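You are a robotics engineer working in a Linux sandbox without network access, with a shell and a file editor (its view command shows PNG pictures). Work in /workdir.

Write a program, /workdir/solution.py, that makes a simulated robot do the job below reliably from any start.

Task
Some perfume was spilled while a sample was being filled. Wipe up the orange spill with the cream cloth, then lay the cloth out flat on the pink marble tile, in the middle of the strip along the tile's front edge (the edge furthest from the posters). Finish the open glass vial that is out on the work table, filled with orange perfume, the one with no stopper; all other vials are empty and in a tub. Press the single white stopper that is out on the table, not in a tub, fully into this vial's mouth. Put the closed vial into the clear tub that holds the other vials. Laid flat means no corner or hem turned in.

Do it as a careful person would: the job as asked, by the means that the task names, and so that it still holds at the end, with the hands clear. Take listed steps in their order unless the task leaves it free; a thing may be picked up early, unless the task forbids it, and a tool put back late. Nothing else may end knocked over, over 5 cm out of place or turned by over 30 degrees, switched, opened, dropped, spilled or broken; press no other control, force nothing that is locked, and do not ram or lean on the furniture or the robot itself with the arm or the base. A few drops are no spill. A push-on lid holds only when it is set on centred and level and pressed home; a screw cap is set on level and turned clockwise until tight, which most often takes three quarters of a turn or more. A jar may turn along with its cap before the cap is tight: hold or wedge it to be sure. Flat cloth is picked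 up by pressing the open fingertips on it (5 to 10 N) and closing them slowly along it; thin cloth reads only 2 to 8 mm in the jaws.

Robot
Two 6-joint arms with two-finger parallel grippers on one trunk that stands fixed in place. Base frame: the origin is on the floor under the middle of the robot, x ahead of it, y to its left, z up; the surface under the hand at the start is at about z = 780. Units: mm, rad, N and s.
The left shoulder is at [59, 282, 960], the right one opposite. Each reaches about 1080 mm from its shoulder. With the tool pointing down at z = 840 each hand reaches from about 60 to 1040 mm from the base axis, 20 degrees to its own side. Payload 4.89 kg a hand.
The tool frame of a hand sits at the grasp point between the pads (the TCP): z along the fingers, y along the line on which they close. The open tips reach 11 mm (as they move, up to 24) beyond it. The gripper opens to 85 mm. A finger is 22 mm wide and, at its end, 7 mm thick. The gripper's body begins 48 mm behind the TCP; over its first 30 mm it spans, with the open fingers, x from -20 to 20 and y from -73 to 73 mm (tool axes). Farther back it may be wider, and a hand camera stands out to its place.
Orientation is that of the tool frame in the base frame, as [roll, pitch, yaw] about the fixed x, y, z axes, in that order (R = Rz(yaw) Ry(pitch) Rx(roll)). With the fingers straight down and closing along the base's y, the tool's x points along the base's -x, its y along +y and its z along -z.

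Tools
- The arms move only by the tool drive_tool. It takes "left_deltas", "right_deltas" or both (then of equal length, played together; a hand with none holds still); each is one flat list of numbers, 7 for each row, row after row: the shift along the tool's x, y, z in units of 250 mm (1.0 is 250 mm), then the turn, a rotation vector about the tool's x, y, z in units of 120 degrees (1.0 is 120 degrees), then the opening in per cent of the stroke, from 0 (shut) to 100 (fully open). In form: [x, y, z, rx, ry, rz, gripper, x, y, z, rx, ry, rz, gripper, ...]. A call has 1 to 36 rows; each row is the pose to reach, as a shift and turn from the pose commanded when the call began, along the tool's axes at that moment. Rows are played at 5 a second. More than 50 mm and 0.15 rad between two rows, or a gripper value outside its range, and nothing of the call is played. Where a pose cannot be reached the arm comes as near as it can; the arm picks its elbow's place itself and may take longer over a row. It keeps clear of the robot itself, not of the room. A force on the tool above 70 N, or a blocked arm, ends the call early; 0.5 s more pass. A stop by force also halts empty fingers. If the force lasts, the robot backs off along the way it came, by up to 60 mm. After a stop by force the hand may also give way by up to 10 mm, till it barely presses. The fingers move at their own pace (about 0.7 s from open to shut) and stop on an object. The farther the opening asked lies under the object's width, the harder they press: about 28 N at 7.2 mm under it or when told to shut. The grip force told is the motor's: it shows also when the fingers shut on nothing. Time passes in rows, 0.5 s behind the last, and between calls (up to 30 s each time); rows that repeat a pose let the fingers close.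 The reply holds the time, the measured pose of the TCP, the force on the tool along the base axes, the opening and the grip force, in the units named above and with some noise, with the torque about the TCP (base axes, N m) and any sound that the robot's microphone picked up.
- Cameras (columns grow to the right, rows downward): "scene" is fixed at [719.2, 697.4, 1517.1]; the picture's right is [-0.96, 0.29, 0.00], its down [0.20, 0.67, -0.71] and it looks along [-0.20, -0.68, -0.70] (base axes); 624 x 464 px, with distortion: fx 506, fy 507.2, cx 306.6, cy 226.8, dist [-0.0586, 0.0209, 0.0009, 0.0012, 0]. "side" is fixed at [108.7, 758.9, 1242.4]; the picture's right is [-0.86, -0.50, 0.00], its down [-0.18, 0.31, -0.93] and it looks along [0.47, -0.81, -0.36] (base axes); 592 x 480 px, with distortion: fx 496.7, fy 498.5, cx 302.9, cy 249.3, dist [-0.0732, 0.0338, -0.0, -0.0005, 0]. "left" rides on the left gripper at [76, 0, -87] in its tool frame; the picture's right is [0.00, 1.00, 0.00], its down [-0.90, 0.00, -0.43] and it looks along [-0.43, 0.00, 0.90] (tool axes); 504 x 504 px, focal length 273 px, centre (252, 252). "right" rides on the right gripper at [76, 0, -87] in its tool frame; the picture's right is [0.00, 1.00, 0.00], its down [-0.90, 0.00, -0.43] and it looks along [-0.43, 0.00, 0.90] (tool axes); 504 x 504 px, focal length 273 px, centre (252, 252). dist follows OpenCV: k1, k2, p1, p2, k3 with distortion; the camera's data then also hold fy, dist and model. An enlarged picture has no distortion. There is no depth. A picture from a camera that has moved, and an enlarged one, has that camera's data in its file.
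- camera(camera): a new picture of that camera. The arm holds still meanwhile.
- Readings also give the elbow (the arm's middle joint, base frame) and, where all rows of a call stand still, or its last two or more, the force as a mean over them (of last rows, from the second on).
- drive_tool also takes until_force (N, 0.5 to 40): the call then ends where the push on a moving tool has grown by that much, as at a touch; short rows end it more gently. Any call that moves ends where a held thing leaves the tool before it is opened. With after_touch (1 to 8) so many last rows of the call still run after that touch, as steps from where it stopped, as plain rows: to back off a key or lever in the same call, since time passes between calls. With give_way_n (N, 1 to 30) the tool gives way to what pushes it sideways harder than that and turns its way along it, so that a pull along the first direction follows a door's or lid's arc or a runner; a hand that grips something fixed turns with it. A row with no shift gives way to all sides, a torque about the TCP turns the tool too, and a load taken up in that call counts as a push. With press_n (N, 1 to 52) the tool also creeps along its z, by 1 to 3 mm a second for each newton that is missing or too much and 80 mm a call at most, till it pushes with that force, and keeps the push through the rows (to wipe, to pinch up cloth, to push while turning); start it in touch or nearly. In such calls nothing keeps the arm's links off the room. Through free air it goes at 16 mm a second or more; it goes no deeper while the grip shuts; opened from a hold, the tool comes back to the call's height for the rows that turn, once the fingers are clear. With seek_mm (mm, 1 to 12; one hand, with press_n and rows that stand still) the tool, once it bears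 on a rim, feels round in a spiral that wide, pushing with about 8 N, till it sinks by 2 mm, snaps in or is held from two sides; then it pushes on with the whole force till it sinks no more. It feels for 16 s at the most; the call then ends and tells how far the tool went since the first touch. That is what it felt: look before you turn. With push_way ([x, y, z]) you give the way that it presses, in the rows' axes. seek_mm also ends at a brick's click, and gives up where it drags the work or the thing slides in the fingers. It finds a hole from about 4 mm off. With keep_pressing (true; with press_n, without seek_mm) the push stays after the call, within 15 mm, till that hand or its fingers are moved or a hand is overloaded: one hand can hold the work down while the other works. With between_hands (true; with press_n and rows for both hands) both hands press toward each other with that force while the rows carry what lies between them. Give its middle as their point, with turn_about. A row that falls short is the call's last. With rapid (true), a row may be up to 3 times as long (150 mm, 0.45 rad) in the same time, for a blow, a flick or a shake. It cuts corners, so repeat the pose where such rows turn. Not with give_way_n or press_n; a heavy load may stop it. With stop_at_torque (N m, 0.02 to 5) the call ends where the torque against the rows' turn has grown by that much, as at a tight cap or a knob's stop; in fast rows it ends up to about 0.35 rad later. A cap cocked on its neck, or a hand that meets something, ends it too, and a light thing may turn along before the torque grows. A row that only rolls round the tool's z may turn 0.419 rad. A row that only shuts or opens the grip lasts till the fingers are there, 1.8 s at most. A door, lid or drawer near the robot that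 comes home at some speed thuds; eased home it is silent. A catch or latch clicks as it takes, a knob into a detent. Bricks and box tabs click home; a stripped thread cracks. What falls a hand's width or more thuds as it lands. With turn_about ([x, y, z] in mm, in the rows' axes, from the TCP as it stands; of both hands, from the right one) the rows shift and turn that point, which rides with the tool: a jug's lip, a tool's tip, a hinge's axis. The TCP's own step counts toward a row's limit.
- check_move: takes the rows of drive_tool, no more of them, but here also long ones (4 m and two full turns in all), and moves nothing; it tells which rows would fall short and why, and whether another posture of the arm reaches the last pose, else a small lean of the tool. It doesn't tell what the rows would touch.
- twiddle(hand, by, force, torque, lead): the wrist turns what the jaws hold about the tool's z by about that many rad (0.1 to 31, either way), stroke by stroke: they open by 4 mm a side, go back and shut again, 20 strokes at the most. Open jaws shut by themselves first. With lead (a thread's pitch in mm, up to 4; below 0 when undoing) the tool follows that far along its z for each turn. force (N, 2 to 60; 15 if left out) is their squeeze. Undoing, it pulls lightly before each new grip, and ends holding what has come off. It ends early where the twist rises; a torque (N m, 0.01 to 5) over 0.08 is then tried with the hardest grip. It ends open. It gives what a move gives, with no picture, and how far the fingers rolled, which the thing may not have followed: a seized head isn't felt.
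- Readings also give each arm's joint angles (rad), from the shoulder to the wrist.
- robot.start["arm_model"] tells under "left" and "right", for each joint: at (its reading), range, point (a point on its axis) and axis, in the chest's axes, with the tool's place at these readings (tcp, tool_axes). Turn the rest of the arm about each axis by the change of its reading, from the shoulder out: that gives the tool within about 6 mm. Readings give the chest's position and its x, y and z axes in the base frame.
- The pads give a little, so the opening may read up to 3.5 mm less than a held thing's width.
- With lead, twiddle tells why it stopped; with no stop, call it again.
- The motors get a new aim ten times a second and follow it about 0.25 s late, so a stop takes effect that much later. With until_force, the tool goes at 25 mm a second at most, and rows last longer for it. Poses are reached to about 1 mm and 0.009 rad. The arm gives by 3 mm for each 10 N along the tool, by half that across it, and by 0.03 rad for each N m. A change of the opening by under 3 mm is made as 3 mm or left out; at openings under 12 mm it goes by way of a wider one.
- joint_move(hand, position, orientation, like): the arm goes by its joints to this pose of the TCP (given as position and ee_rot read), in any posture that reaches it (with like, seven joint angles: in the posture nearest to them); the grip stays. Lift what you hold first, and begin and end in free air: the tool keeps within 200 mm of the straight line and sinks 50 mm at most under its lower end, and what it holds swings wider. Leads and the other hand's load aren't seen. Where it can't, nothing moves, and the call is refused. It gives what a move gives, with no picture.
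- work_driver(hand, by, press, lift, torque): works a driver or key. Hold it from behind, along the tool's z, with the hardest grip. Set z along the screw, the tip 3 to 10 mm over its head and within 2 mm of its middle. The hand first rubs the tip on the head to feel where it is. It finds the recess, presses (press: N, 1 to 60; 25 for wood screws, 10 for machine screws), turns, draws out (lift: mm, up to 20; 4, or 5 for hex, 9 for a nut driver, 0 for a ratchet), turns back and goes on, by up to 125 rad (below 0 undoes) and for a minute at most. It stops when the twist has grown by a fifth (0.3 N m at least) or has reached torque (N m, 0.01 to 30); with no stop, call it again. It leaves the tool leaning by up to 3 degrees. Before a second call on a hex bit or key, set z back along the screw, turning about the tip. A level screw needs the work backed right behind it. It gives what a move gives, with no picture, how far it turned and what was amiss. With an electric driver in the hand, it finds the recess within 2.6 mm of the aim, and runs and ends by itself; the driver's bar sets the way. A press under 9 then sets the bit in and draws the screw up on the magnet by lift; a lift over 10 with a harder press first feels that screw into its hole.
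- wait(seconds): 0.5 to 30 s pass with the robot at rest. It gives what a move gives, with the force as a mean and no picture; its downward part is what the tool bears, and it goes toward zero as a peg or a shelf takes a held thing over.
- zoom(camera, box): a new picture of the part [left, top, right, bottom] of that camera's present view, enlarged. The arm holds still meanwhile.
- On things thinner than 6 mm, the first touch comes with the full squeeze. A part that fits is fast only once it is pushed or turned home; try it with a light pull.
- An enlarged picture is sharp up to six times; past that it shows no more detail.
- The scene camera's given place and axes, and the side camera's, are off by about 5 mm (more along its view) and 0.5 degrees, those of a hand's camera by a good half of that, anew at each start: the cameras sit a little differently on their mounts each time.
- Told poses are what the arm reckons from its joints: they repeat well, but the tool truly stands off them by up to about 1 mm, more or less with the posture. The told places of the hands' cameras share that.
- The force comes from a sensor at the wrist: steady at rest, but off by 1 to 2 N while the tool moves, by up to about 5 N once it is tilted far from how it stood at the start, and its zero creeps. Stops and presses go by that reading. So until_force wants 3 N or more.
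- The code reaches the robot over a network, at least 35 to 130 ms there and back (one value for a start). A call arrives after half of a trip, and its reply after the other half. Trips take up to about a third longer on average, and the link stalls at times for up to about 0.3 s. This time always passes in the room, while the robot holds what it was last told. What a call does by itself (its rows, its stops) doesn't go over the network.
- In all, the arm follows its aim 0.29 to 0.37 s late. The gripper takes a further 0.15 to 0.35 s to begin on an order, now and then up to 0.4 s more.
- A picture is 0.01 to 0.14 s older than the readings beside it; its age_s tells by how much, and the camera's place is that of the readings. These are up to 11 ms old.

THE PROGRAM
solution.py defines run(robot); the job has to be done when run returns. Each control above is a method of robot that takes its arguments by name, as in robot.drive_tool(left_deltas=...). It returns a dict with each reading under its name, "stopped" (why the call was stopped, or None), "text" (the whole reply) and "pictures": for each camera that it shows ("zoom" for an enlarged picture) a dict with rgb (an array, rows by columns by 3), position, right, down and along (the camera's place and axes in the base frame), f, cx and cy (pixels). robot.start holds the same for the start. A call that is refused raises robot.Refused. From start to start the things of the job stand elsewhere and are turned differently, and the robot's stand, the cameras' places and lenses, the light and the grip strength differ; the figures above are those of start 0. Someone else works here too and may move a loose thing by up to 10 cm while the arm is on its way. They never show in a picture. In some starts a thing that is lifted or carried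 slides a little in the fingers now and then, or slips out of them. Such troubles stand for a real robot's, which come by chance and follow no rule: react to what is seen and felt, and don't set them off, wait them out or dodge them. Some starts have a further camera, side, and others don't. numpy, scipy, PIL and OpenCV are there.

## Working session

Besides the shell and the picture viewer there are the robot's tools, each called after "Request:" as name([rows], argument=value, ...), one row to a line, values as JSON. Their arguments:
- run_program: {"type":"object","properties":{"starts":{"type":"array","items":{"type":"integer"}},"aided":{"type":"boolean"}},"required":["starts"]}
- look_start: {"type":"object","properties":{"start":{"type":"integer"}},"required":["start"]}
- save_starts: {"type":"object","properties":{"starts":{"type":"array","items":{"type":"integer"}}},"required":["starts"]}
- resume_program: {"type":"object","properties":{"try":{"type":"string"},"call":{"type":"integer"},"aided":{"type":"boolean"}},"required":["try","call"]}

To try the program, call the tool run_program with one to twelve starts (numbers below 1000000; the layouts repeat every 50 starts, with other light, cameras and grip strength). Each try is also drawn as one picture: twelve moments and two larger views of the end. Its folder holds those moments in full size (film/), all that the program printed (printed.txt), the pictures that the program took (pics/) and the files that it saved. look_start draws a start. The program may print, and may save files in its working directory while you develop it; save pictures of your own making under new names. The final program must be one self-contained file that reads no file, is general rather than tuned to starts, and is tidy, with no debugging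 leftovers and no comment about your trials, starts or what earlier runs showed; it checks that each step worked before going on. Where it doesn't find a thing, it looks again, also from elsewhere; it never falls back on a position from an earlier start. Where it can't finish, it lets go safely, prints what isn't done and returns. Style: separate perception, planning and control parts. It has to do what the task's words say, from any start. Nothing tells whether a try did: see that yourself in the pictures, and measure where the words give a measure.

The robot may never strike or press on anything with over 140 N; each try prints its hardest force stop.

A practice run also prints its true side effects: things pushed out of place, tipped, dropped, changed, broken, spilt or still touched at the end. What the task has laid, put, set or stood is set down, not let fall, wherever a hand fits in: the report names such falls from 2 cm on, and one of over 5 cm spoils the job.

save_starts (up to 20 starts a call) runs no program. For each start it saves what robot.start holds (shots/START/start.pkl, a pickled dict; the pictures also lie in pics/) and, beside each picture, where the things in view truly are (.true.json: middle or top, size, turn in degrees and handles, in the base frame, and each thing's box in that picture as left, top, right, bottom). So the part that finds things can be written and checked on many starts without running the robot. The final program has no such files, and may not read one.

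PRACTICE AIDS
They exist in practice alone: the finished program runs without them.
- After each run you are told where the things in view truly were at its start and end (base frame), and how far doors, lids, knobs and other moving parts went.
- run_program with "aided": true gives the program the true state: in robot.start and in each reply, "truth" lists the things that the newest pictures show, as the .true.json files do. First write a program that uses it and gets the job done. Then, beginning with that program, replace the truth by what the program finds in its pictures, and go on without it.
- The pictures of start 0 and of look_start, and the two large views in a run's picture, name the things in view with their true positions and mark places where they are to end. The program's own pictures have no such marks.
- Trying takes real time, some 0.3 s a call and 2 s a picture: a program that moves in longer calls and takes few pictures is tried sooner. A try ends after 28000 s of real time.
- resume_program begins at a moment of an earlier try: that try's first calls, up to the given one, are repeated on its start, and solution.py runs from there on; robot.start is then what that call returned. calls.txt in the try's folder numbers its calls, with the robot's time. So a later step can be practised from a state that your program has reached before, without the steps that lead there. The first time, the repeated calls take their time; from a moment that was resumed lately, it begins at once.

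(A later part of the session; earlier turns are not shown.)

Request:
run_program(starts=[1,2,3,5,8,9,11,14,21,25,32,37], aided=true)

```text
start 1: the program ran to its end; ended at 31 s after 26 calls; force stops 0; side effects: none; picture: runs/011_start1/film.png
truly, at the start (base frame, mm): cleaning cloth middle [804.0, 65.0, 784.0], its own corners [[751.0, 141.0, 785.0], [723.0, 24.0, 783.0], [856.0, -10.0, 784.0], [883.0, 104.0, 786.0]], 98% lying open; pink tile front edge top [680.0, 50.0, 780.0], turned -90.0 degrees; glass vial middle [695.0, 143.0, 798.0], turned 146.0 degrees; vial tub top [852.0, 266.0, 782.0], turned 13.0 degrees; vial stopper middle [560.0, -49.0, 783.0], turned 54.0 degrees; vial stopper middle [794.0, -171.0, 794.0], turned -130.0 degrees; vial stopper middle [795.0, -164.0, 785.0], turned -127.0 degrees; vial stopper middle [794.0, -166.0, 789.0], turned -145.0 degrees; vial stopper middle [800.0, -162.0, 788.0], turned -173.0 degrees; vial stopper middle [795.0, -175.0, 788.0], turned -4.0 degrees; vial stopper middle [813.0, -162.0, 788.0], turned -118.0 degrees; vial stopper middle [815.0, -189.0, 798.0], turned -152.0 degrees; vial stopper middle [805.0, -154.0, 794.0], turned -103.0 degrees; vial stopper middle [806.0, -206.0, 788.0], turned -111.0 degrees; vial stopper middle [802.0, -170.0, 791.0], turned -58.0 degrees; vial stopper middle [805.0, -181.0, 787.0], turned -123.0 degrees
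truly, at the end (base frame, mm): cleaning cloth middle [804.0, 65.0, 784.0], its own corners [[751.0, 141.0, 785.0], [723.0, 24.0, 783.0], [856.0, -10.0, 784.0], [883.0, 104.0, 786.0]], 98% lying open; pink tile front edge top [680.0, 50.0, 780.0], turned -90.0 degrees; glass vial middle [695.0, 143.0, 798.0], turned 146.0 degrees; vial tub top [852.0, 266.0, 782.0], turned 13.0 degrees; vial stopper middle [560.0, -49.0, 783.0], turned 54.0 degrees; vial stopper middle [795.0, -164.0, 785.0], turned -127.0 degrees; vial stopper middle [794.0, -171.0, 794.0], turned -130.0 degrees; vial stopper middle [800.0, -162.0, 788.0], turned -173.0 degrees; vial stopper middle [794.0, -166.0, 789.0], turned -145.0 degrees; vial stopper middle [813.0, -162.0, 788.0], turned -118.0 degrees; vial stopper middle [795.0, -175.0, 788.0], turned -4.0 degrees; vial stopper middle [828.0, -139.0, 785.0], turned -65.0 degrees; vial stopper middle [805.0, -154.0, 794.0], turned -103.0 degrees; vial stopper middle [824.0, -152.0, 797.0], turned 11.0 degrees; vial stopper middle [802.0, -170.0, 791.0], turned -58.0 degrees; vial stopper middle [815.0, -189.0, 798.0], turned -152.0 degrees
True [ 0.68 -2.33 -2.89] [ 0.3  -1.23  3.38]
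True [ 1.4   1.45 -0.27] [-0.55 -1.27  5.13]
 t 14.9 left [821.0, 267.2, 961.9] [3.14, 0.002, 3.14] F [-0.1, -0.7, 0.2] w 85.1 0.1
 t 17.4 left [824.0, 298.8, 958.5] [3.14, 0.084, 2.269] F [0.5, -0.7, 0.2] w 85.1 0.0
 t 20.7 left [814.5, 244.2, 958.4] [-3.14, 0.084, -2.615] F [0.1, -0.3, 0.8] w 85.1 0.1

start 2: the program ran to its end; ended at 29 s after 26 calls; force stops 0; side effects: none; picture: runs/011_start2/film.png
truly, at the start (base frame, mm): cleaning cloth middle [804.0, 15.0, 784.0], its own corners [[751.0, 91.0, 785.0], [723.0, -26.0, 783.0], [856.0, -60.0, 784.0], [883.0, 54.0, 786.0]], 98% lying open; pink tile front edge top [680.0, 0.0, 780.0], turned -90.0 degrees; glass vial middle [736.0, 244.0, 798.0], turned 3.0 degrees; vial tub top [859.0, 226.0, 782.0], turned 149.0 degrees; vial stopper middle [560.0, -99.0, 783.0], turned 54.0 degrees; vial stopper middle [831.0, 253.0, 804.0], turned 166.0 degrees; vial stopper middle [800.0, 189.0, 804.0], turned 156.0 degrees; vial stopper middle [820.0, 211.0, 804.0], turned -93.0 degrees; vial stopper middle [845.0, 232.0, 804.0], turned 129.0 degrees; vial stopper middle [840.0, 213.0, 804.0], turned 18.0 degrees; vial stopper middle [829.0, 194.0, 804.0], turned -130.0 degrees; glass vial middle [831.0, 253.0, 800.0], turned 166.0 degrees; vial stopper middle [862.0, 297.0, 804.0], turned 28.0 degrees; glass vial middle [800.0, 189.0, 800.0], turned 156.0 degrees; glass vial middle [820.0, 211.0, 800.0], turned -93.0 degrees; vial stopper middle [848.0, 194.0, 804.0], turned -19.0 degrees
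truly, at the end (base frame, mm): cleaning cloth middle [804.0, 15.0, 784.0], its own corners [[751.0, 91.0, 785.0], [723.0, -26.0, 783.0], [856.0, -60.0, 784.0], [883.0, 54.0, 786.0]], 98% lying open; pink tile front edge top [680.0, 0.0, 780.0], turned -90.0 degrees; glass vial middle [736.0, 244.0, 798.0], turned 3.0 degrees; vial tub top [859.0, 226.0, 782.0], turned 149.0 degrees; vial stopper middle [560.0, -99.0, 783.0], turned 54.0 degrees; vial stopper middle [795.0, -214.0, 785.0], turned -127.0 degrees; vial stopper middle [794.0, -221.0, 794.0], turned -130.0 degrees; vial stopper middle [800.0, -212.0, 788.0], turned -173.0 degrees; vial stopper middle [794.0, -216.0, 789.0], turned -145.0 degrees; vial stopper middle [813.0, -212.0, 788.0], turned -118.0 degrees; vial stopper middle [795.0, -225.0, 788.0], turned -4.0 degrees; vial stopper middle [828.0, -189.0, 785.0], turned -65.0 degrees; vial stopper middle [805.0, -204.0, 794.0], turned -103.0 degrees; vial stopper middle [824.0, -202.0, 797.0], turned 11.0 degrees; vial stopper middle [802.0, -220.0, 791.0], turned -58.0 degrees; vial stopper middle [808.0, -214.0, 786.0], turned -67.0 degrees
True [-3.49  0.39  4.46] [-0.91 -1.11 -0.4 ]
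False [0. 0. 0.] [-0.  0.  0.]
 t 13.9 left [828.6, 225.9, 961.9] [3.141, 0.003, 3.14] F [-0.3, -0.2, 0.2] w 85.1 0.0
 t 16.2 left [831.5, 258.5, 958.4] [-3.14, 0.089, 2.267] F [-0.2, -0.2, 0.0] w 85.1 0.0
 t 19.4 left [822.0, 204.2, 958.9] [-3.14, 0.084, -2.618] F [-0.2, 0.6, -0.3] w 85.1 0.0

start 3: the program ran to its end; ended at 28 s after 26 calls; force stops 0; side effects: none; picture: runs/011_start3/film.png
truly, at the start (base frame, mm): cleaning cloth middle [804.0, -35.0, 784.0], its own corners [[751.0, 41.0, 785.0], [723.0, -76.0, 783.0], [856.0, -110.0, 784.0], [883.0, 4.0, 786.0]], 98% lying open; pink tile front edge top [680.0, -50.0, 780.0], turned -90.0 degrees; glass vial middle [774.0, 175.0, 798.0], turned -140.0 degrees; vial tub top [911.0, 110.0, 782.0], turned -88.0 degrees; vial stopper middle [560.0, -149.0, 783.0], turned 54.0 degrees; vial stopper middle [848.0, 121.0, 804.0], turned -172.0 degrees; vial stopper middle [862.0, 145.0, 804.0], turned 114.0 degrees; glass vial middle [862.0, 145.0, 800.0], turned 114.0 degrees; vial stopper middle [889.0, 144.0, 804.0], turned 40.0 degrees; vial stopper middle [869.0, 101.0, 804.0], turned 77.0 degrees; vial stopper middle [850.0, 73.0, 804.0], turned 151.0 degrees; glass vial middle [889.0, 144.0, 800.0], turned 40.0 degrees; vial stopper middle [908.0, 146.0, 804.0], turned -34.0 degrees; glass vial middle [869.0, 101.0, 800.0], turned 77.0 degrees; glass vial middle [850.0, 73.0, 800.0], turned 151.0 degrees; vial stopper middle [898.0, 115.0, 804.0], turned 3.0 degrees
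truly, at the end (base frame, mm): cleaning cloth middle [804.0, -35.0, 784.0], its own corners [[751.0, 41.0, 785.0], [723.0, -76.0, 783.0], [856.0, -110.0, 784.0], [883.0, 4.0, 786.0]], 98% lying open; pink tile front edge top [680.0, -50.0, 780.0], turned -90.0 degrees; glass vial middle [774.0, 175.0, 798.0], turned -140.0 degrees; vial tub top [911.0, 110.0, 782.0], turned -88.0 degrees; vial stopper middle [560.0, -149.0, 783.0], turned 54.0 degrees; vial stopper middle [795.0, -264.0, 785.0], turned -127.0 degrees; vial stopper middle [794.0, -271.0, 794.0], turned -130.0 degrees; vial stopper middle [800.0, -262.0, 788.0], turned -173.0 degrees; vial stopper middle [794.0, -266.0, 789.0], turned -145.0 degrees; vial stopper middle [813.0, -262.0, 788.0], turned -118.0 degrees; vial stopper middle [795.0, -275.0, 788.0], turned -4.0 degrees; vial stopper middle [828.0, -239.0, 785.0], turned -65.0 degrees; vial stopper middle [805.0, -254.0, 794.0], turned -103.0 degrees; vial stopper middle [824.0, -252.0, 797.0], turned 11.0 degrees; vial stopper middle [802.0, -270.0, 791.0], turned -58.0 degrees; vial stopper middle [815.0, -289.0, 798.0], turned -152.0 degrees
True [-0.9  -0.44 -1.03] [-0.03  0.97  1.32]
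False [0. 0. 0.] [-0.  0.  0.]
 t 13.3 left [867.8, 110.4, 959.0] [-3.14, 0.096, 3.14] F [0.1, 0.3, 0.5] w 85.1 0.0
 t 15.6 left [875.4, 152.2, 954.5] [3.142, 0.178, 2.274] F [0.7, -0.3, 0.4] w 85.1 0.0
 t 18.7 left [863.8, 82.5, 953.5] [3.142, 0.177, -2.621] F [0.8, 0.5, 0.4] w 85.1 0.1

start 5: the program ran to its end; ended at 30 s after 26 calls; force stops 0; side effects: none; picture: runs/011_start5/film.png
truly, at the start (base frame, mm): cleaning cloth middle [804.0, -35.0, 784.0], its own corners [[751.0, 41.0, 785.0], [723.0, -76.0, 783.0], [856.0, -110.0, 784.0], [883.0, 4.0, 786.0]], 98% lying open; pink tile front edge top [680.0, -50.0, 780.0], turned -90.0 degrees; glass vial middle [514.0, 165.0, 798.0], turned -4.0 degrees; vial tub top [755.0, 142.0, 782.0], turned 114.0 degrees; vial stopper middle [686.0, 145.0, 804.0], turned 121.0 degrees; vial stopper middle [560.0, -149.0, 783.0], turned 54.0 degrees; vial stopper middle [715.0, 152.0, 804.0], turned -128.0 degrees; vial stopper middle [712.0, 132.0, 804.0], turned -165.0 degrees; glass vial middle [686.0, 145.0, 800.0], turned 121.0 degrees; vial stopper middle [794.0, -271.0, 794.0], turned -130.0 degrees; vial stopper middle [794.0, -266.0, 789.0], turned -145.0 degrees; vial stopper middle [747.0, 181.0, 804.0], turned 131.0 degrees; vial stopper middle [703.0, 107.0, 804.0], turned 158.0 degrees; vial stopper middle [732.0, 143.0, 804.0], turned -17.0 degrees; vial stopper middle [795.0, -264.0, 785.0], turned -127.0 degrees; vial stopper middle [795.0, -275.0, 788.0], turned -4.0 degrees
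truly, at the end (base frame, mm): cleaning cloth middle [804.0, -35.0, 784.0], its own corners [[751.0, 41.0, 785.0], [723.0, -76.0, 783.0], [856.0, -110.0, 784.0], [883.0, 4.0, 786.0]], 98% lying open; pink tile front edge top [680.0, -50.0, 780.0], turned -90.0 degrees; glass vial middle [514.0, 165.0, 798.0], turned -4.0 degrees; vial tub top [755.0, 142.0, 782.0], turned 114.0 degrees; vial stopper middle [560.0, -149.0, 783.0], turned 54.0 degrees; vial stopper middle [795.0, -264.0, 785.0], turned -127.0 degrees; vial stopper middle [794.0, -271.0, 794.0], turned -130.0 degrees; vial stopper middle [800.0, -262.0, 788.0], turned -173.0 degrees; vial stopper middle [794.0, -266.0, 789.0], turned -145.0 degrees; vial stopper middle [813.0, -262.0, 788.0], turned -118.0 degrees; vial stopper middle [795.0, -275.0, 788.0], turned -4.0 degrees; vial stopper middle [828.0, -239.0, 785.0], turned -65.0 degrees; vial stopper middle [805.0, -254.0, 794.0], turned -103.0 degrees; vial stopper middle [824.0, -252.0, 797.0], turned 11.0 degrees; vial stopper middle [802.0, -270.0, 791.0], turned -58.0 degrees; vial stopper middle [815.0, -289.0, 798.0], turned -152.0 degrees
True [-2.52  0.75  2.66] [-1.11  3.17  4.88]
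False [0. 0. 0.] [-0.  0.  0.]
 t 14.0 left [724.7, 142.5, 962.2] [3.138, 0.002, 3.14] F [0.8, -0.1, 0.5] w 85.1 0.0
 t 16.4 left [727.3, 174.6, 959.0] [3.138, 0.089, 2.269] F [0.5, -0.5, -0.5] w 85.1 0.0
 t 19.7 left [717.7, 120.5, 957.9] [-3.142, 0.087, -2.615] F [-0.1, 0.3, 0.4] w 85.1 0.0

start 8: the program ran to its end; ended at 31 s after 26 calls; force stops 0; side effects: none; picture: runs/011_start8/film.png
truly, at the start (base frame, mm): cleaning cloth middle [804.0, 65.0, 784.0], its own corners [[751.0, 141.0, 785.0], [723.0, 24.0, 783.0], [856.0, -10.0, 784.0], [883.0, 104.0, 786.0]], 98% lying open; pink tile front edge top [680.0, 50.0, 780.0], turned -90.0 degrees; glass vial middle [450.0, 329.0, 798.0], turned 54.0 degrees; vial tub top [716.0, 262.0, 782.0], turned -106.0 degrees; vial stopper middle [647.0, 246.0, 804.0], turned 133.0 degrees; vial stopper middle [659.0, 292.0, 804.0], turned 170.0 degrees; vial stopper middle [674.0, 267.0, 804.0], turned 59.0 degrees; vial stopper middle [680.0, 310.0, 804.0], turned 96.0 degrees; vial stopper middle [706.0, 301.0, 804.0], turned 22.0 degrees; vial stopper middle [705.0, 271.0, 804.0], turned -15.0 degrees; vial stopper middle [697.0, 227.0, 804.0], turned -89.0 degrees; glass vial middle [674.0, 267.0, 800.0], turned 59.0 degrees; glass vial middle [680.0, 310.0, 800.0], turned 96.0 degrees; vial stopper middle [713.0, 246.0, 804.0], turned -126.0 degrees; vial stopper middle [725.0, 297.0, 804.0], turned -52.0 degrees; vial stopper middle [727.0, 265.0, 804.0], turned -163.0 degrees
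truly, at the end (base frame, mm): cleaning cloth middle [804.0, 65.0, 784.0], its own corners [[751.0, 141.0, 785.0], [723.0, 24.0, 783.0], [856.0, -10.0, 784.0], [883.0, 104.0, 786.0]], 98% lying open; pink tile front edge top [680.0, 50.0, 780.0], turned -90.0 degrees; glass vial middle [450.0, 329.0, 798.0], turned 54.0 degrees; vial tub top [716.0, 262.0, 782.0], turned -106.0 degrees; vial stopper middle [560.0, -49.0, 783.0], turned 54.0 degrees; vial stopper middle [795.0, -164.0, 785.0], turned -127.0 degrees; vial stopper middle [794.0, -171.0, 794.0], turned -130.0 degrees; vial stopper middle [800.0, -162.0, 788.0], turned -173.0 degrees; vial stopper middle [794.0, -166.0, 789.0], turned -145.0 degrees; vial stopper middle [813.0, -162.0, 788.0], turned -118.0 degrees; vial stopper middle [795.0, -175.0, 788.0], turned -4.0 degrees; vial stopper middle [828.0, -139.0, 785.0], turned -65.0 degrees; vial stopper middle [805.0, -154.0, 794.0], turned -103.0 degrees; vial stopper middle [824.0, -152.0, 797.0], turned 11.0 degrees; vial stopper middle [802.0, -170.0, 791.0], turned -58.0 degrees; vial stopper middle [808.0, -164.0, 786.0], turned -67.0 degrees
True [ 0.54 -2.14  0.49] [-0.42 -2.62  2.38]
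True [ 1.16  1.8  -1.86] [-0.17  2.21  0.47]
 t 14.3 left [684.5, 262.4, 962.7] [3.135, -0.002, -3.136] F [0.4, -0.5, 0.1] w 85.1 0.1
 t 16.8 left [688.8, 294.8, 958.5] [-3.14, 0.093, 2.267] F [0.2, -0.7, 0.1] w 85.1 0.1
 t 20.1 left [678.7, 241.1, 957.6] [3.142, 0.092, -2.622] F [0.0, 0.5, 0.1] w 85.1 0.1

start 9: the program ran to its end; ended at 30 s after 26 calls; force stops 0; side effects: none; picture: runs/011_start9/film.png
truly, at the start (base frame, mm): cleaning cloth middle [804.0, -35.0, 784.0], its own corners [[751.0, 41.0, 785.0], [723.0, -76.0, 783.0], [856.0, -110.0, 784.0], [883.0, 4.0, 786.0]], 98% lying open; pink tile front edge top [680.0, -50.0, 780.0], turned -90.0 degrees; glass vial middle [733.0, -137.0, 798.0], turned 134.0 degrees; vial tub top [950.0, 138.0, 782.0], turned 5.0 degrees; vial stopper middle [794.0, -266.0, 789.0], turned -145.0 degrees; vial stopper middle [818.0, -312.0, 789.0], turned -92.0 degrees; vial stopper middle [806.0, -306.0, 788.0], turned -111.0 degrees; vial stopper middle [794.0, -271.0, 794.0], turned -130.0 degrees; vial stopper middle [815.0, -289.0, 798.0], turned -152.0 degrees; vial stopper middle [815.0, -323.0, 785.0], turned -85.0 degrees; vial stopper middle [803.0, -300.0, 785.0], turned -36.0 degrees; vial stopper middle [795.0, -275.0, 788.0], turned -4.0 degrees; vial stopper middle [805.0, -281.0, 787.0], turned -123.0 degrees; cotton bud middle [825.0, -279.0, 802.0], turned -138.0 degrees; vial stopper middle [795.0, -264.0, 785.0], turned -127.0 degrees; vial stopper middle [822.0, -293.0, 797.0], turned -16.0 degrees
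truly, at the end (base frame, mm): cleaning cloth middle [804.0, -35.0, 784.0], its own corners [[751.0, 41.0, 785.0], [723.0, -76.0, 783.0], [856.0, -110.0, 784.0], [883.0, 4.0, 786.0]], 98% lying open; pink tile front edge top [680.0, -50.0, 780.0], turned -90.0 degrees; glass vial middle [733.0, -137.0, 798.0], turned 134.0 degrees; vial tub top [950.0, 138.0, 782.0], turned 5.0 degrees; vial stopper middle [560.0, -149.0, 783.0], turned 54.0 degrees; vial stopper middle [795.0, -264.0, 785.0], turned -127.0 degrees; vial stopper middle [794.0, -271.0, 794.0], turned -130.0 degrees; vial stopper middle [800.0, -262.0, 788.0], turned -173.0 degrees; vial stopper middle [794.0, -266.0, 789.0], turned -145.0 degrees; vial stopper middle [813.0, -262.0, 788.0], turned -118.0 degrees; vial stopper middle [828.0, -239.0, 785.0], turned -65.0 degrees; vial stopper middle [805.0, -254.0, 794.0], turned -103.0 degrees; vial stopper middle [824.0, -252.0, 797.0], turned 11.0 degrees; vial stopper middle [802.0, -270.0, 791.0], turned -58.0 degrees; vial stopper middle [815.0, -289.0, 798.0], turned -152.0 degrees; vial stopper middle [806.0, -306.0, 788.0], turned -111.0 degrees
True [ 0.64  1.49 -0.15] [-2.13 -3.24  2.48]
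False [0. 0. 0.] [-0.  0.  0.]
 t 14.1 left [892.0, 137.6, 953.3] [-3.136, 0.206, -3.141] F [-0.7, -0.6, -0.1] w 85.1 0.0
 t 16.4 left [904.9, 191.8, 948.2] [3.138, 0.291, 2.266] F [-0.2, -0.5, 0.7] w 85.1 0.0
 t 19.6 left [888.9, 103.2, 946.6] [3.14, 0.292, -2.616] F [0.0, -1.3, -0.4] w 85.1 0.0

start 11: the program ran to its end; ended at 29 s after 26 calls; force stops 0; side effects: none; picture: runs/011_start11/film.png
truly, at the start (base frame, mm): cleaning cloth middle [854.0, -35.0, 784.0], its own corners [[801.0, 41.0, 785.0], [773.0, -76.0, 783.0], [906.0, -110.0, 784.0], [933.0, 4.0, 786.0]], 98% lying open; pink tile front edge top [730.0, -50.0, 780.0], turned -90.0 degrees; glass vial middle [659.0, 225.0, 798.0], turned -21.0 degrees; vial tub top [785.0, 180.0, 782.0], turned 80.0 degrees; vial stopper middle [610.0, -149.0, 783.0], turned 54.0 degrees; vial stopper middle [722.0, 180.0, 804.0], turned 124.0 degrees; vial stopper middle [729.0, 221.0, 804.0], turned 87.0 degrees; vial stopper middle [737.0, 152.0, 804.0], turned -125.0 degrees; vial stopper middle [744.0, 196.0, 804.0], turned 161.0 degrees; glass vial middle [722.0, 180.0, 800.0], turned 124.0 degrees; vial stopper middle [752.0, 178.0, 804.0], turned -88.0 degrees; vial stopper middle [757.0, 210.0, 804.0], turned -162.0 degrees; glass vial middle [729.0, 221.0, 800.0], turned 87.0 degrees; vial stopper middle [758.0, 149.0, 804.0], turned -14.0 degrees; glass vial middle [737.0, 152.0, 800.0], turned -125.0 degrees; vial stopper middle [766.0, 193.0, 804.0], turned -51.0 degrees
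truly, at the end (base frame, mm): cleaning cloth middle [854.0, -35.0, 784.0], its own corners [[801.0, 41.0, 785.0], [773.0, -76.0, 783.0], [906.0, -110.0, 784.0], [933.0, 4.0, 786.0]], 98% lying open; pink tile front edge top [730.0, -50.0, 780.0], turned -90.0 degrees; glass vial middle [659.0, 225.0, 798.0], turned -21.0 degrees; vial tub top [785.0, 180.0, 782.0], turned 80.0 degrees; vial stopper middle [610.0, -149.0, 783.0], turned 54.0 degrees; vial stopper middle [845.0, -264.0, 785.0], turned -127.0 degrees; vial stopper middle [844.0, -271.0, 794.0], turned -130.0 degrees; vial stopper middle [850.0, -262.0, 788.0], turned -173.0 degrees; vial stopper middle [844.0, -266.0, 789.0], turned -145.0 degrees; vial stopper middle [863.0, -262.0, 788.0], turned -118.0 degrees; vial stopper middle [845.0, -275.0, 788.0], turned -4.0 degrees; vial stopper middle [878.0, -239.0, 785.0], turned -65.0 degrees; vial stopper middle [855.0, -254.0, 794.0], turned -103.0 degrees; vial stopper middle [874.0, -252.0, 797.0], turned 11.0 degrees; vial stopper middle [852.0, -270.0, 791.0], turned -58.0 degrees; vial stopper middle [865.0, -289.0, 798.0], turned -152.0 degrees
True [-1.69  2.9  -2.41] [-0.18 -2.57 -1.12]
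False [0. 0. 0.] [-0.  0.  0.]
 t 12.9 left [754.8, 180.8, 961.7] [3.138, 0.0, 3.14] F [1.1, 0.5, 1.2] w 85.1 0.1
 t 15.3 left [756.4, 212.8, 958.7] [3.138, 0.089, 2.272] F [1.1, -0.6, 0.3] w 85.1 0.0
 t 18.5 left [748.2, 157.9, 958.6] [3.14, 0.089, -2.616] F [1.3, 0.9, 0.5] w 85.1 0.0

start 14: the program ran to its end; ended at 29 s after 26 calls; force stops 0; side effects: none; picture: runs/011_start14/film.png
truly, at the start (base frame, mm): cleaning cloth middle [854.0, -35.0, 784.0], its own corners [[801.0, 41.0, 785.0], [773.0, -76.0, 783.0], [906.0, -110.0, 784.0], [933.0, 4.0, 786.0]], 98% lying open; pink tile front edge top [730.0, -50.0, 780.0], turned -90.0 degrees; glass vial middle [755.0, 2.0, 798.0], turned 147.0 degrees; vial tub top [807.0, 139.0, 782.0], turned -88.0 degrees; vial stopper middle [744.0, 150.0, 804.0], turned -172.0 degrees; vial stopper middle [610.0, -149.0, 783.0], turned 54.0 degrees; vial stopper middle [746.0, 102.0, 804.0], turned 151.0 degrees; vial stopper middle [758.0, 174.0, 804.0], turned 114.0 degrees; vial stopper middle [765.0, 130.0, 804.0], turned 77.0 degrees; glass vial middle [744.0, 150.0, 800.0], turned -172.0 degrees; glass vial middle [746.0, 102.0, 800.0], turned 151.0 degrees; vial stopper middle [785.0, 173.0, 804.0], turned 40.0 degrees; vial stopper middle [844.0, -271.0, 794.0], turned -130.0 degrees; glass vial middle [765.0, 130.0, 800.0], turned 77.0 degrees; vial stopper middle [844.0, -266.0, 789.0], turned -145.0 degrees; vial stopper middle [856.0, -306.0, 788.0], turned -111.0 degrees
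truly, at the end (base frame, mm): cleaning cloth middle [854.0, -35.0, 784.0], its own corners [[801.0, 41.0, 785.0], [773.0, -76.0, 783.0], [906.0, -110.0, 784.0], [933.0, 4.0, 786.0]], 98% lying open; pink tile front edge top [730.0, -50.0, 780.0], turned -90.0 degrees; glass vial middle [755.0, 2.0, 798.0], turned 147.0 degrees; vial tub top [807.0, 139.0, 782.0], turned -88.0 degrees; vial stopper middle [610.0, -149.0, 783.0], turned 54.0 degrees; vial stopper middle [845.0, -264.0, 785.0], turned -127.0 degrees; vial stopper middle [844.0, -271.0, 794.0], turned -130.0 degrees; vial stopper middle [850.0, -262.0, 788.0], turned -173.0 degrees; vial stopper middle [844.0, -266.0, 789.0], turned -145.0 degrees; vial stopper middle [863.0, -262.0, 788.0], turned -118.0 degrees; vial stopper middle [845.0, -275.0, 788.0], turned -4.0 degrees; vial stopper middle [878.0, -239.0, 785.0], turned -65.0 degrees; vial stopper middle [855.0, -254.0, 794.0], turned -103.0 degrees; vial stopper middle [874.0, -252.0, 797.0], turned 11.0 degrees; vial stopper middle [852.0, -270.0, 791.0], turned -58.0 degrees; vial stopper middle [858.0, -264.0, 786.0], turned -67.0 degrees
True [ 1.81 -0.48  0.64] [ 0.95  1.24 -0.21]
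False [0. 0. 0.] [-0.  0.  0.]
 t 13.4 left [776.4, 139.5, 961.7] [-3.141, -0.002, 3.141] F [0.0, 0.0, 0.5] w 85.2 0.0
 t 15.8 left [779.3, 171.5, 958.1] [-3.141, 0.086, 2.269] F [0.4, -0.2, 0.3] w 85.2 0.1
 t 19.0 left [769.8, 117.7, 958.5] [-3.14, 0.089, -2.618] F [0.2, -0.4, 1.3] w 85.2 0.1

start 21: the program ran to its end; ended at 30 s after 26 calls; force stops 0; side effects: none; picture: runs/011_start21/film.png
truly, at the start (base frame, mm): cleaning cloth middle [854.0, 65.0, 784.0], its own corners [[801.0, 141.0, 785.0], [773.0, 24.0, 783.0], [906.0, -10.0, 784.0], [933.0, 104.0, 786.0]], 98% lying open; pink tile front edge top [730.0, 50.0, 780.0], turned -90.0 degrees; glass vial middle [623.0, 324.0, 798.0], turned -27.0 degrees; vial tub top [938.0, 288.0, 782.0], turned 69.0 degrees; vial stopper middle [876.0, 301.0, 804.0], turned 113.0 degrees; vial stopper middle [610.0, -49.0, 783.0], turned 54.0 degrees; vial stopper middle [892.0, 340.0, 804.0], turned 76.0 degrees; vial stopper middle [885.0, 271.0, 804.0], turned -136.0 degrees; glass vial middle [876.0, 301.0, 800.0], turned 113.0 degrees; vial stopper middle [901.0, 312.0, 804.0], turned 150.0 degrees; vial stopper middle [905.0, 294.0, 804.0], turned -99.0 degrees; glass vial middle [892.0, 340.0, 800.0], turned 76.0 degrees; glass vial middle [885.0, 271.0, 800.0], turned -136.0 degrees; vial stopper middle [917.0, 324.0, 804.0], turned -173.0 degrees; vial stopper middle [905.0, 263.0, 804.0], turned -25.0 degrees; glass vial middle [901.0, 312.0, 800.0], turned 150.0 degrees
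truly, at the end (base frame, mm): cleaning cloth middle [854.0, 65.0, 784.0], its own corners [[801.0, 141.0, 785.0], [773.0, 24.0, 783.0], [906.0, -10.0, 784.0], [933.0, 104.0, 786.0]], 98% lying open; pink tile front edge top [730.0, 50.0, 780.0], turned -90.0 degrees; glass vial middle [623.0, 324.0, 798.0], turned -27.0 degrees; vial tub top [938.0, 288.0, 782.0], turned 69.0 degrees; vial stopper middle [610.0, -49.0, 783.0], turned 54.0 degrees; vial stopper middle [845.0, -164.0, 785.0], turned -127.0 degrees; vial stopper middle [844.0, -170.0, 794.0], turned -130.0 degrees; vial stopper middle [850.0, -162.0, 788.0], turned -173.0 degrees; vial stopper middle [844.0, -166.0, 789.0], turned -145.0 degrees; vial stopper middle [863.0, -162.0, 788.0], turned -118.0 degrees; vial stopper middle [845.0, -175.0, 788.0], turned -4.0 degrees; vial stopper middle [878.0, -138.0, 785.0], turned -65.0 degrees; vial stopper middle [855.0, -154.0, 794.0], turned -103.0 degrees; vial stopper middle [875.0, -152.0, 797.0], turned 11.0 degrees; vial stopper middle [852.0, -170.0, 791.0], turned -58.0 degrees; vial stopper middle [865.0, -189.0, 798.0], turned -152.0 degrees
True [-2.38 -1.19 -0.97] [ 0.89 -1.58  1.35]
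True [-4.05  0.5  -1.27] [-0.23 -0.7   5.98]
 t 14.2 left [884.3, 288.0, 954.8] [3.141, 0.169, 3.138] F [0.6, -0.5, 0.2] w 85.1 0.1
 t 16.9 left [896.2, 338.5, 949.8] [3.14, 0.258, 2.271] F [0.2, -0.4, -0.7] w 85.1 0.0
 t 20.1 left [881.3, 254.9, 948.9] [-3.138, 0.257, -2.618] F [0.4, -0.6, 0.4] w 85.1 0.0

start 25: the program ran to its end; ended at 29 s after 26 calls; force stops 0; side effects: none; picture: runs/011_start25/film.png
truly, at the start (base frame, mm): cleaning cloth middle [754.0, -35.0, 784.0], its own corners [[701.0, 41.0, 785.0], [673.0, -76.0, 783.0], [806.0, -110.0, 784.0], [833.0, 4.0, 786.0]], 98% lying open; pink tile front edge top [630.0, -50.0, 780.0], turned -90.0 degrees; glass vial middle [541.0, -25.0, 798.0], turned -3.0 degrees; vial tub top [695.0, 149.0, 782.0], turned 41.0 degrees; vial stopper middle [640.0, 158.0, 804.0], turned -164.0 degrees; vial stopper middle [646.0, 189.0, 804.0], turned 85.0 degrees; vial stopper middle [654.0, 142.0, 804.0], turned -53.0 degrees; vial stopper middle [668.0, 169.0, 804.0], turned -127.0 degrees; vial stopper middle [673.0, 187.0, 804.0], turned 122.0 degrees; vial stopper middle [677.0, 216.0, 804.0], turned 48.0 degrees; glass vial middle [640.0, 158.0, 800.0], turned -164.0 degrees; glass vial middle [646.0, 189.0, 800.0], turned 85.0 degrees; vial stopper middle [669.0, 124.0, 804.0], turned 95.0 degrees; vial stopper middle [684.0, 152.0, 804.0], turned -16.0 degrees; vial stopper middle [689.0, 171.0, 804.0], turned -90.0 degrees; vial stopper middle [692.0, 190.0, 804.0], turned 159.0 degrees
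truly, at the end (base frame, mm): cleaning cloth middle [754.0, -35.0, 784.0], its own corners [[701.0, 41.0, 785.0], [673.0, -76.0, 783.0], [806.0, -110.0, 784.0], [833.0, 4.0, 786.0]], 98% lying open; pink tile front edge top [630.0, -50.0, 780.0], turned -90.0 degrees; glass vial middle [541.0, -25.0, 798.0], turned -3.0 degrees; vial tub top [695.0, 149.0, 782.0], turned 41.0 degrees; vial stopper middle [510.0, -149.0, 783.0], turned 54.0 degrees; vial stopper middle [745.0, -264.0, 785.0], turned -127.0 degrees; vial stopper middle [744.0, -271.0, 794.0], turned -130.0 degrees; vial stopper middle [750.0, -262.0, 788.0], turned -173.0 degrees; vial stopper middle [744.0, -266.0, 789.0], turned -145.0 degrees; vial stopper middle [763.0, -262.0, 788.0], turned -118.0 degrees; vial stopper middle [745.0, -275.0, 788.0], turned -4.0 degrees; vial stopper middle [755.0, -254.0, 794.0], turned -103.0 degrees; vial stopper middle [774.0, -252.0, 797.0], turned 11.0 degrees; vial stopper middle [752.0, -270.0, 791.0], turned -58.0 degrees; vial stopper middle [765.0, -289.0, 798.0], turned -152.0 degrees; vial stopper middle [756.0, -306.0, 788.0], turned -111.0 degrees
True [0.68 1.28 1.48] [-0.7   1.5  -3.96]
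False [0. 0. 0.] [-0.  0.  0.]
 t 13.6 left [663.5, 149.7, 962.2] [3.138, -0.002, 3.14] F [0.1, 0.0, -0.6] w 85.3 0.2
 t 15.9 left [667.5, 181.6, 957.9] [3.14, 0.092, 2.269] F [-0.2, -1.0, 0.4] w 85.3 0.1
 t 19.1 left [657.9, 127.5, 958.6] [3.142, 0.091, -2.612] F [-0.2, -0.6, 0.0] w 85.3 0.1

start 32: the program ran to its end; ended at 30 s after 26 calls; force stops 0; side effects: none; picture: runs/011_start32/film.png
truly, at the start (base frame, mm): cleaning cloth middle [804.0, -35.0, 784.0], its own corners [[751.0, 41.0, 785.0], [723.0, -76.0, 783.0], [856.0, -110.0, 784.0], [883.0, 4.0, 786.0]], 98% lying open; pink tile front edge top [680.0, -50.0, 780.0], turned -90.0 degrees; glass vial middle [694.0, -9.0, 798.0], turned -92.0 degrees; vial tub top [682.0, 182.0, 782.0], turned -87.0 degrees; vial stopper middle [560.0, -149.0, 783.0], turned 54.0 degrees; vial stopper middle [618.0, 192.0, 804.0], turned -171.0 degrees; vial stopper middle [632.0, 216.0, 804.0], turned 115.0 degrees; vial stopper middle [622.0, 144.0, 804.0], turned 152.0 degrees; vial stopper middle [640.0, 173.0, 804.0], turned 78.0 degrees; vial stopper middle [659.0, 216.0, 804.0], turned 41.0 degrees; vial stopper middle [669.0, 187.0, 804.0], turned 4.0 degrees; glass vial middle [618.0, 192.0, 800.0], turned -171.0 degrees; vial stopper middle [678.0, 218.0, 804.0], turned -33.0 degrees; glass vial middle [632.0, 216.0, 800.0], turned 115.0 degrees; glass vial middle [622.0, 144.0, 800.0], turned 152.0 degrees; vial stopper middle [675.0, 143.0, 804.0], turned -70.0 degrees
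truly, at the end (base frame, mm): cleaning cloth middle [804.0, -35.0, 784.0], its own corners [[751.0, 41.0, 785.0], [723.0, -76.0, 783.0], [856.0, -110.0, 784.0], [883.0, 4.0, 786.0]], 98% lying open; pink tile front edge top [680.0, -50.0, 780.0], turned -90.0 degrees; glass vial middle [694.0, -9.0, 798.0], turned -92.0 degrees; vial tub top [682.0, 182.0, 782.0], turned -87.0 degrees; vial stopper middle [560.0, -149.0, 783.0], turned 54.0 degrees; vial stopper middle [795.0, -264.0, 785.0], turned -127.0 degrees; vial stopper middle [794.0, -271.0, 794.0], turned -130.0 degrees; vial stopper middle [800.0, -262.0, 788.0], turned -173.0 degrees; vial stopper middle [794.0, -266.0, 789.0], turned -145.0 degrees; vial stopper middle [813.0, -262.0, 788.0], turned -118.0 degrees; vial stopper middle [795.0, -275.0, 788.0], turned -4.0 degrees; vial stopper middle [828.0, -239.0, 785.0], turned -65.0 degrees; vial stopper middle [805.0, -254.0, 794.0], turned -103.0 degrees; vial stopper middle [824.0, -252.0, 797.0], turned 11.0 degrees; vial stopper middle [802.0, -270.0, 791.0], turned -58.0 degrees; vial stopper middle [815.0, -289.0, 798.0], turned -152.0 degrees
True [ 4.31 -0.96 -6.41] [-1.02  1.33  0.01]
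False [0. 0. 0.] [-0.  0.  0.]
 t 13.5 left [650.8, 182.3, 961.8] [3.141, 0.0, 3.142] F [0.1, -0.3, 0.7] w 85.0 0.1
 t 16.0 left [654.4, 214.9, 958.8] [3.14, 0.086, 2.265] F [0.2, -0.1, 0.2] w 85.0 0.1
 t 19.4 left [645.3, 160.2, 958.7] [3.14, 0.084, -2.613] F [0.0, 0.4, 0.3] w 85.0 0.1

start 37: the program ran to its end; ended at 30 s after 26 calls; force stops 0; side effects: none; picture: runs/011_start37/film.png
truly, at the start (base frame, mm): cleaning cloth middle [854.0, 15.0, 784.0], its own corners [[801.0, 91.0, 785.0], [773.0, -26.0, 783.0], [906.0, -60.0, 784.0], [933.0, 54.0, 786.0]], 98% lying open; pink tile front edge top [730.0, 0.0, 780.0], turned -90.0 degrees; glass vial middle [404.0, 136.0, 798.0], turned 91.0 degrees; vial tub top [977.0, 223.0, 782.0], turned 162.0 degrees; vial stopper middle [610.0, -99.0, 783.0], turned 54.0 degrees; vial stopper middle [844.0, -221.0, 794.0], turned -130.0 degrees; vial stopper middle [845.0, -214.0, 785.0], turned -127.0 degrees; vial stopper middle [844.0, -216.0, 789.0], turned -145.0 degrees; vial stopper middle [850.0, -212.0, 788.0], turned -173.0 degrees; vial stopper middle [845.0, -225.0, 788.0], turned -4.0 degrees; vial stopper middle [863.0, -212.0, 788.0], turned -118.0 degrees; vial stopper middle [856.0, -256.0, 788.0], turned -111.0 degrees; vial stopper middle [865.0, -239.0, 798.0], turned -152.0 degrees; vial stopper middle [855.0, -204.0, 794.0], turned -103.0 degrees; vial stopper middle [852.0, -220.0, 791.0], turned -58.0 degrees
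truly, at the end (base frame, mm): cleaning cloth middle [854.0, 15.0, 784.0], its own corners [[801.0, 91.0, 785.0], [773.0, -26.0, 783.0], [906.0, -60.0, 784.0], [933.0, 54.0, 786.0]], 98% lying open; pink tile front edge top [730.0, 0.0, 780.0], turned -90.0 degrees; glass vial middle [404.0, 136.0, 798.0], turned 91.0 degrees; vial tub top [977.0, 223.0, 782.0], turned 162.0 degrees; vial stopper middle [610.0, -99.0, 783.0], turned 54.0 degrees; vial stopper middle [845.0, -214.0, 785.0], turned -127.0 degrees; vial stopper middle [844.0, -221.0, 794.0], turned -130.0 degrees; vial stopper middle [850.0, -212.0, 788.0], turned -173.0 degrees; vial stopper middle [844.0, -216.0, 789.0], turned -145.0 degrees; vial stopper middle [863.0, -212.0, 788.0], turned -118.0 degrees; vial stopper middle [845.0, -225.0, 788.0], turned -4.0 degrees; vial stopper middle [878.0, -189.0, 785.0], turned -65.0 degrees; vial stopper middle [855.0, -204.0, 794.0], turned -103.0 degrees; vial stopper middle [874.0, -202.0, 797.0], turned 11.0 degrees; vial stopper middle [852.0, -220.0, 791.0], turned -58.0 degrees; vial stopper middle [865.0, -239.0, 798.0], turned -152.0 degrees
True [ 1.09 -0.13 -3.78] [-0.78 -5.47 -2.07]
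False [0. 0. 0.] [-0.  0.  0.]
 t 13.4 left [908.5, 222.1, 948.1] [-3.137, 0.281, 3.142] F [0.6, -0.1, -0.1] w 85.2 0.1
 t 15.8 left [926.2, 283.7, 941.0] [3.137, 0.375, 2.267] F [0.9, -0.1, 0.2] w 85.2 0.0
 t 18.9 left [908.3, 183.0, 941.1] [3.14, 0.372, -2.621] F [0.5, -0.2, -0.8] w 85.2 0.1
```

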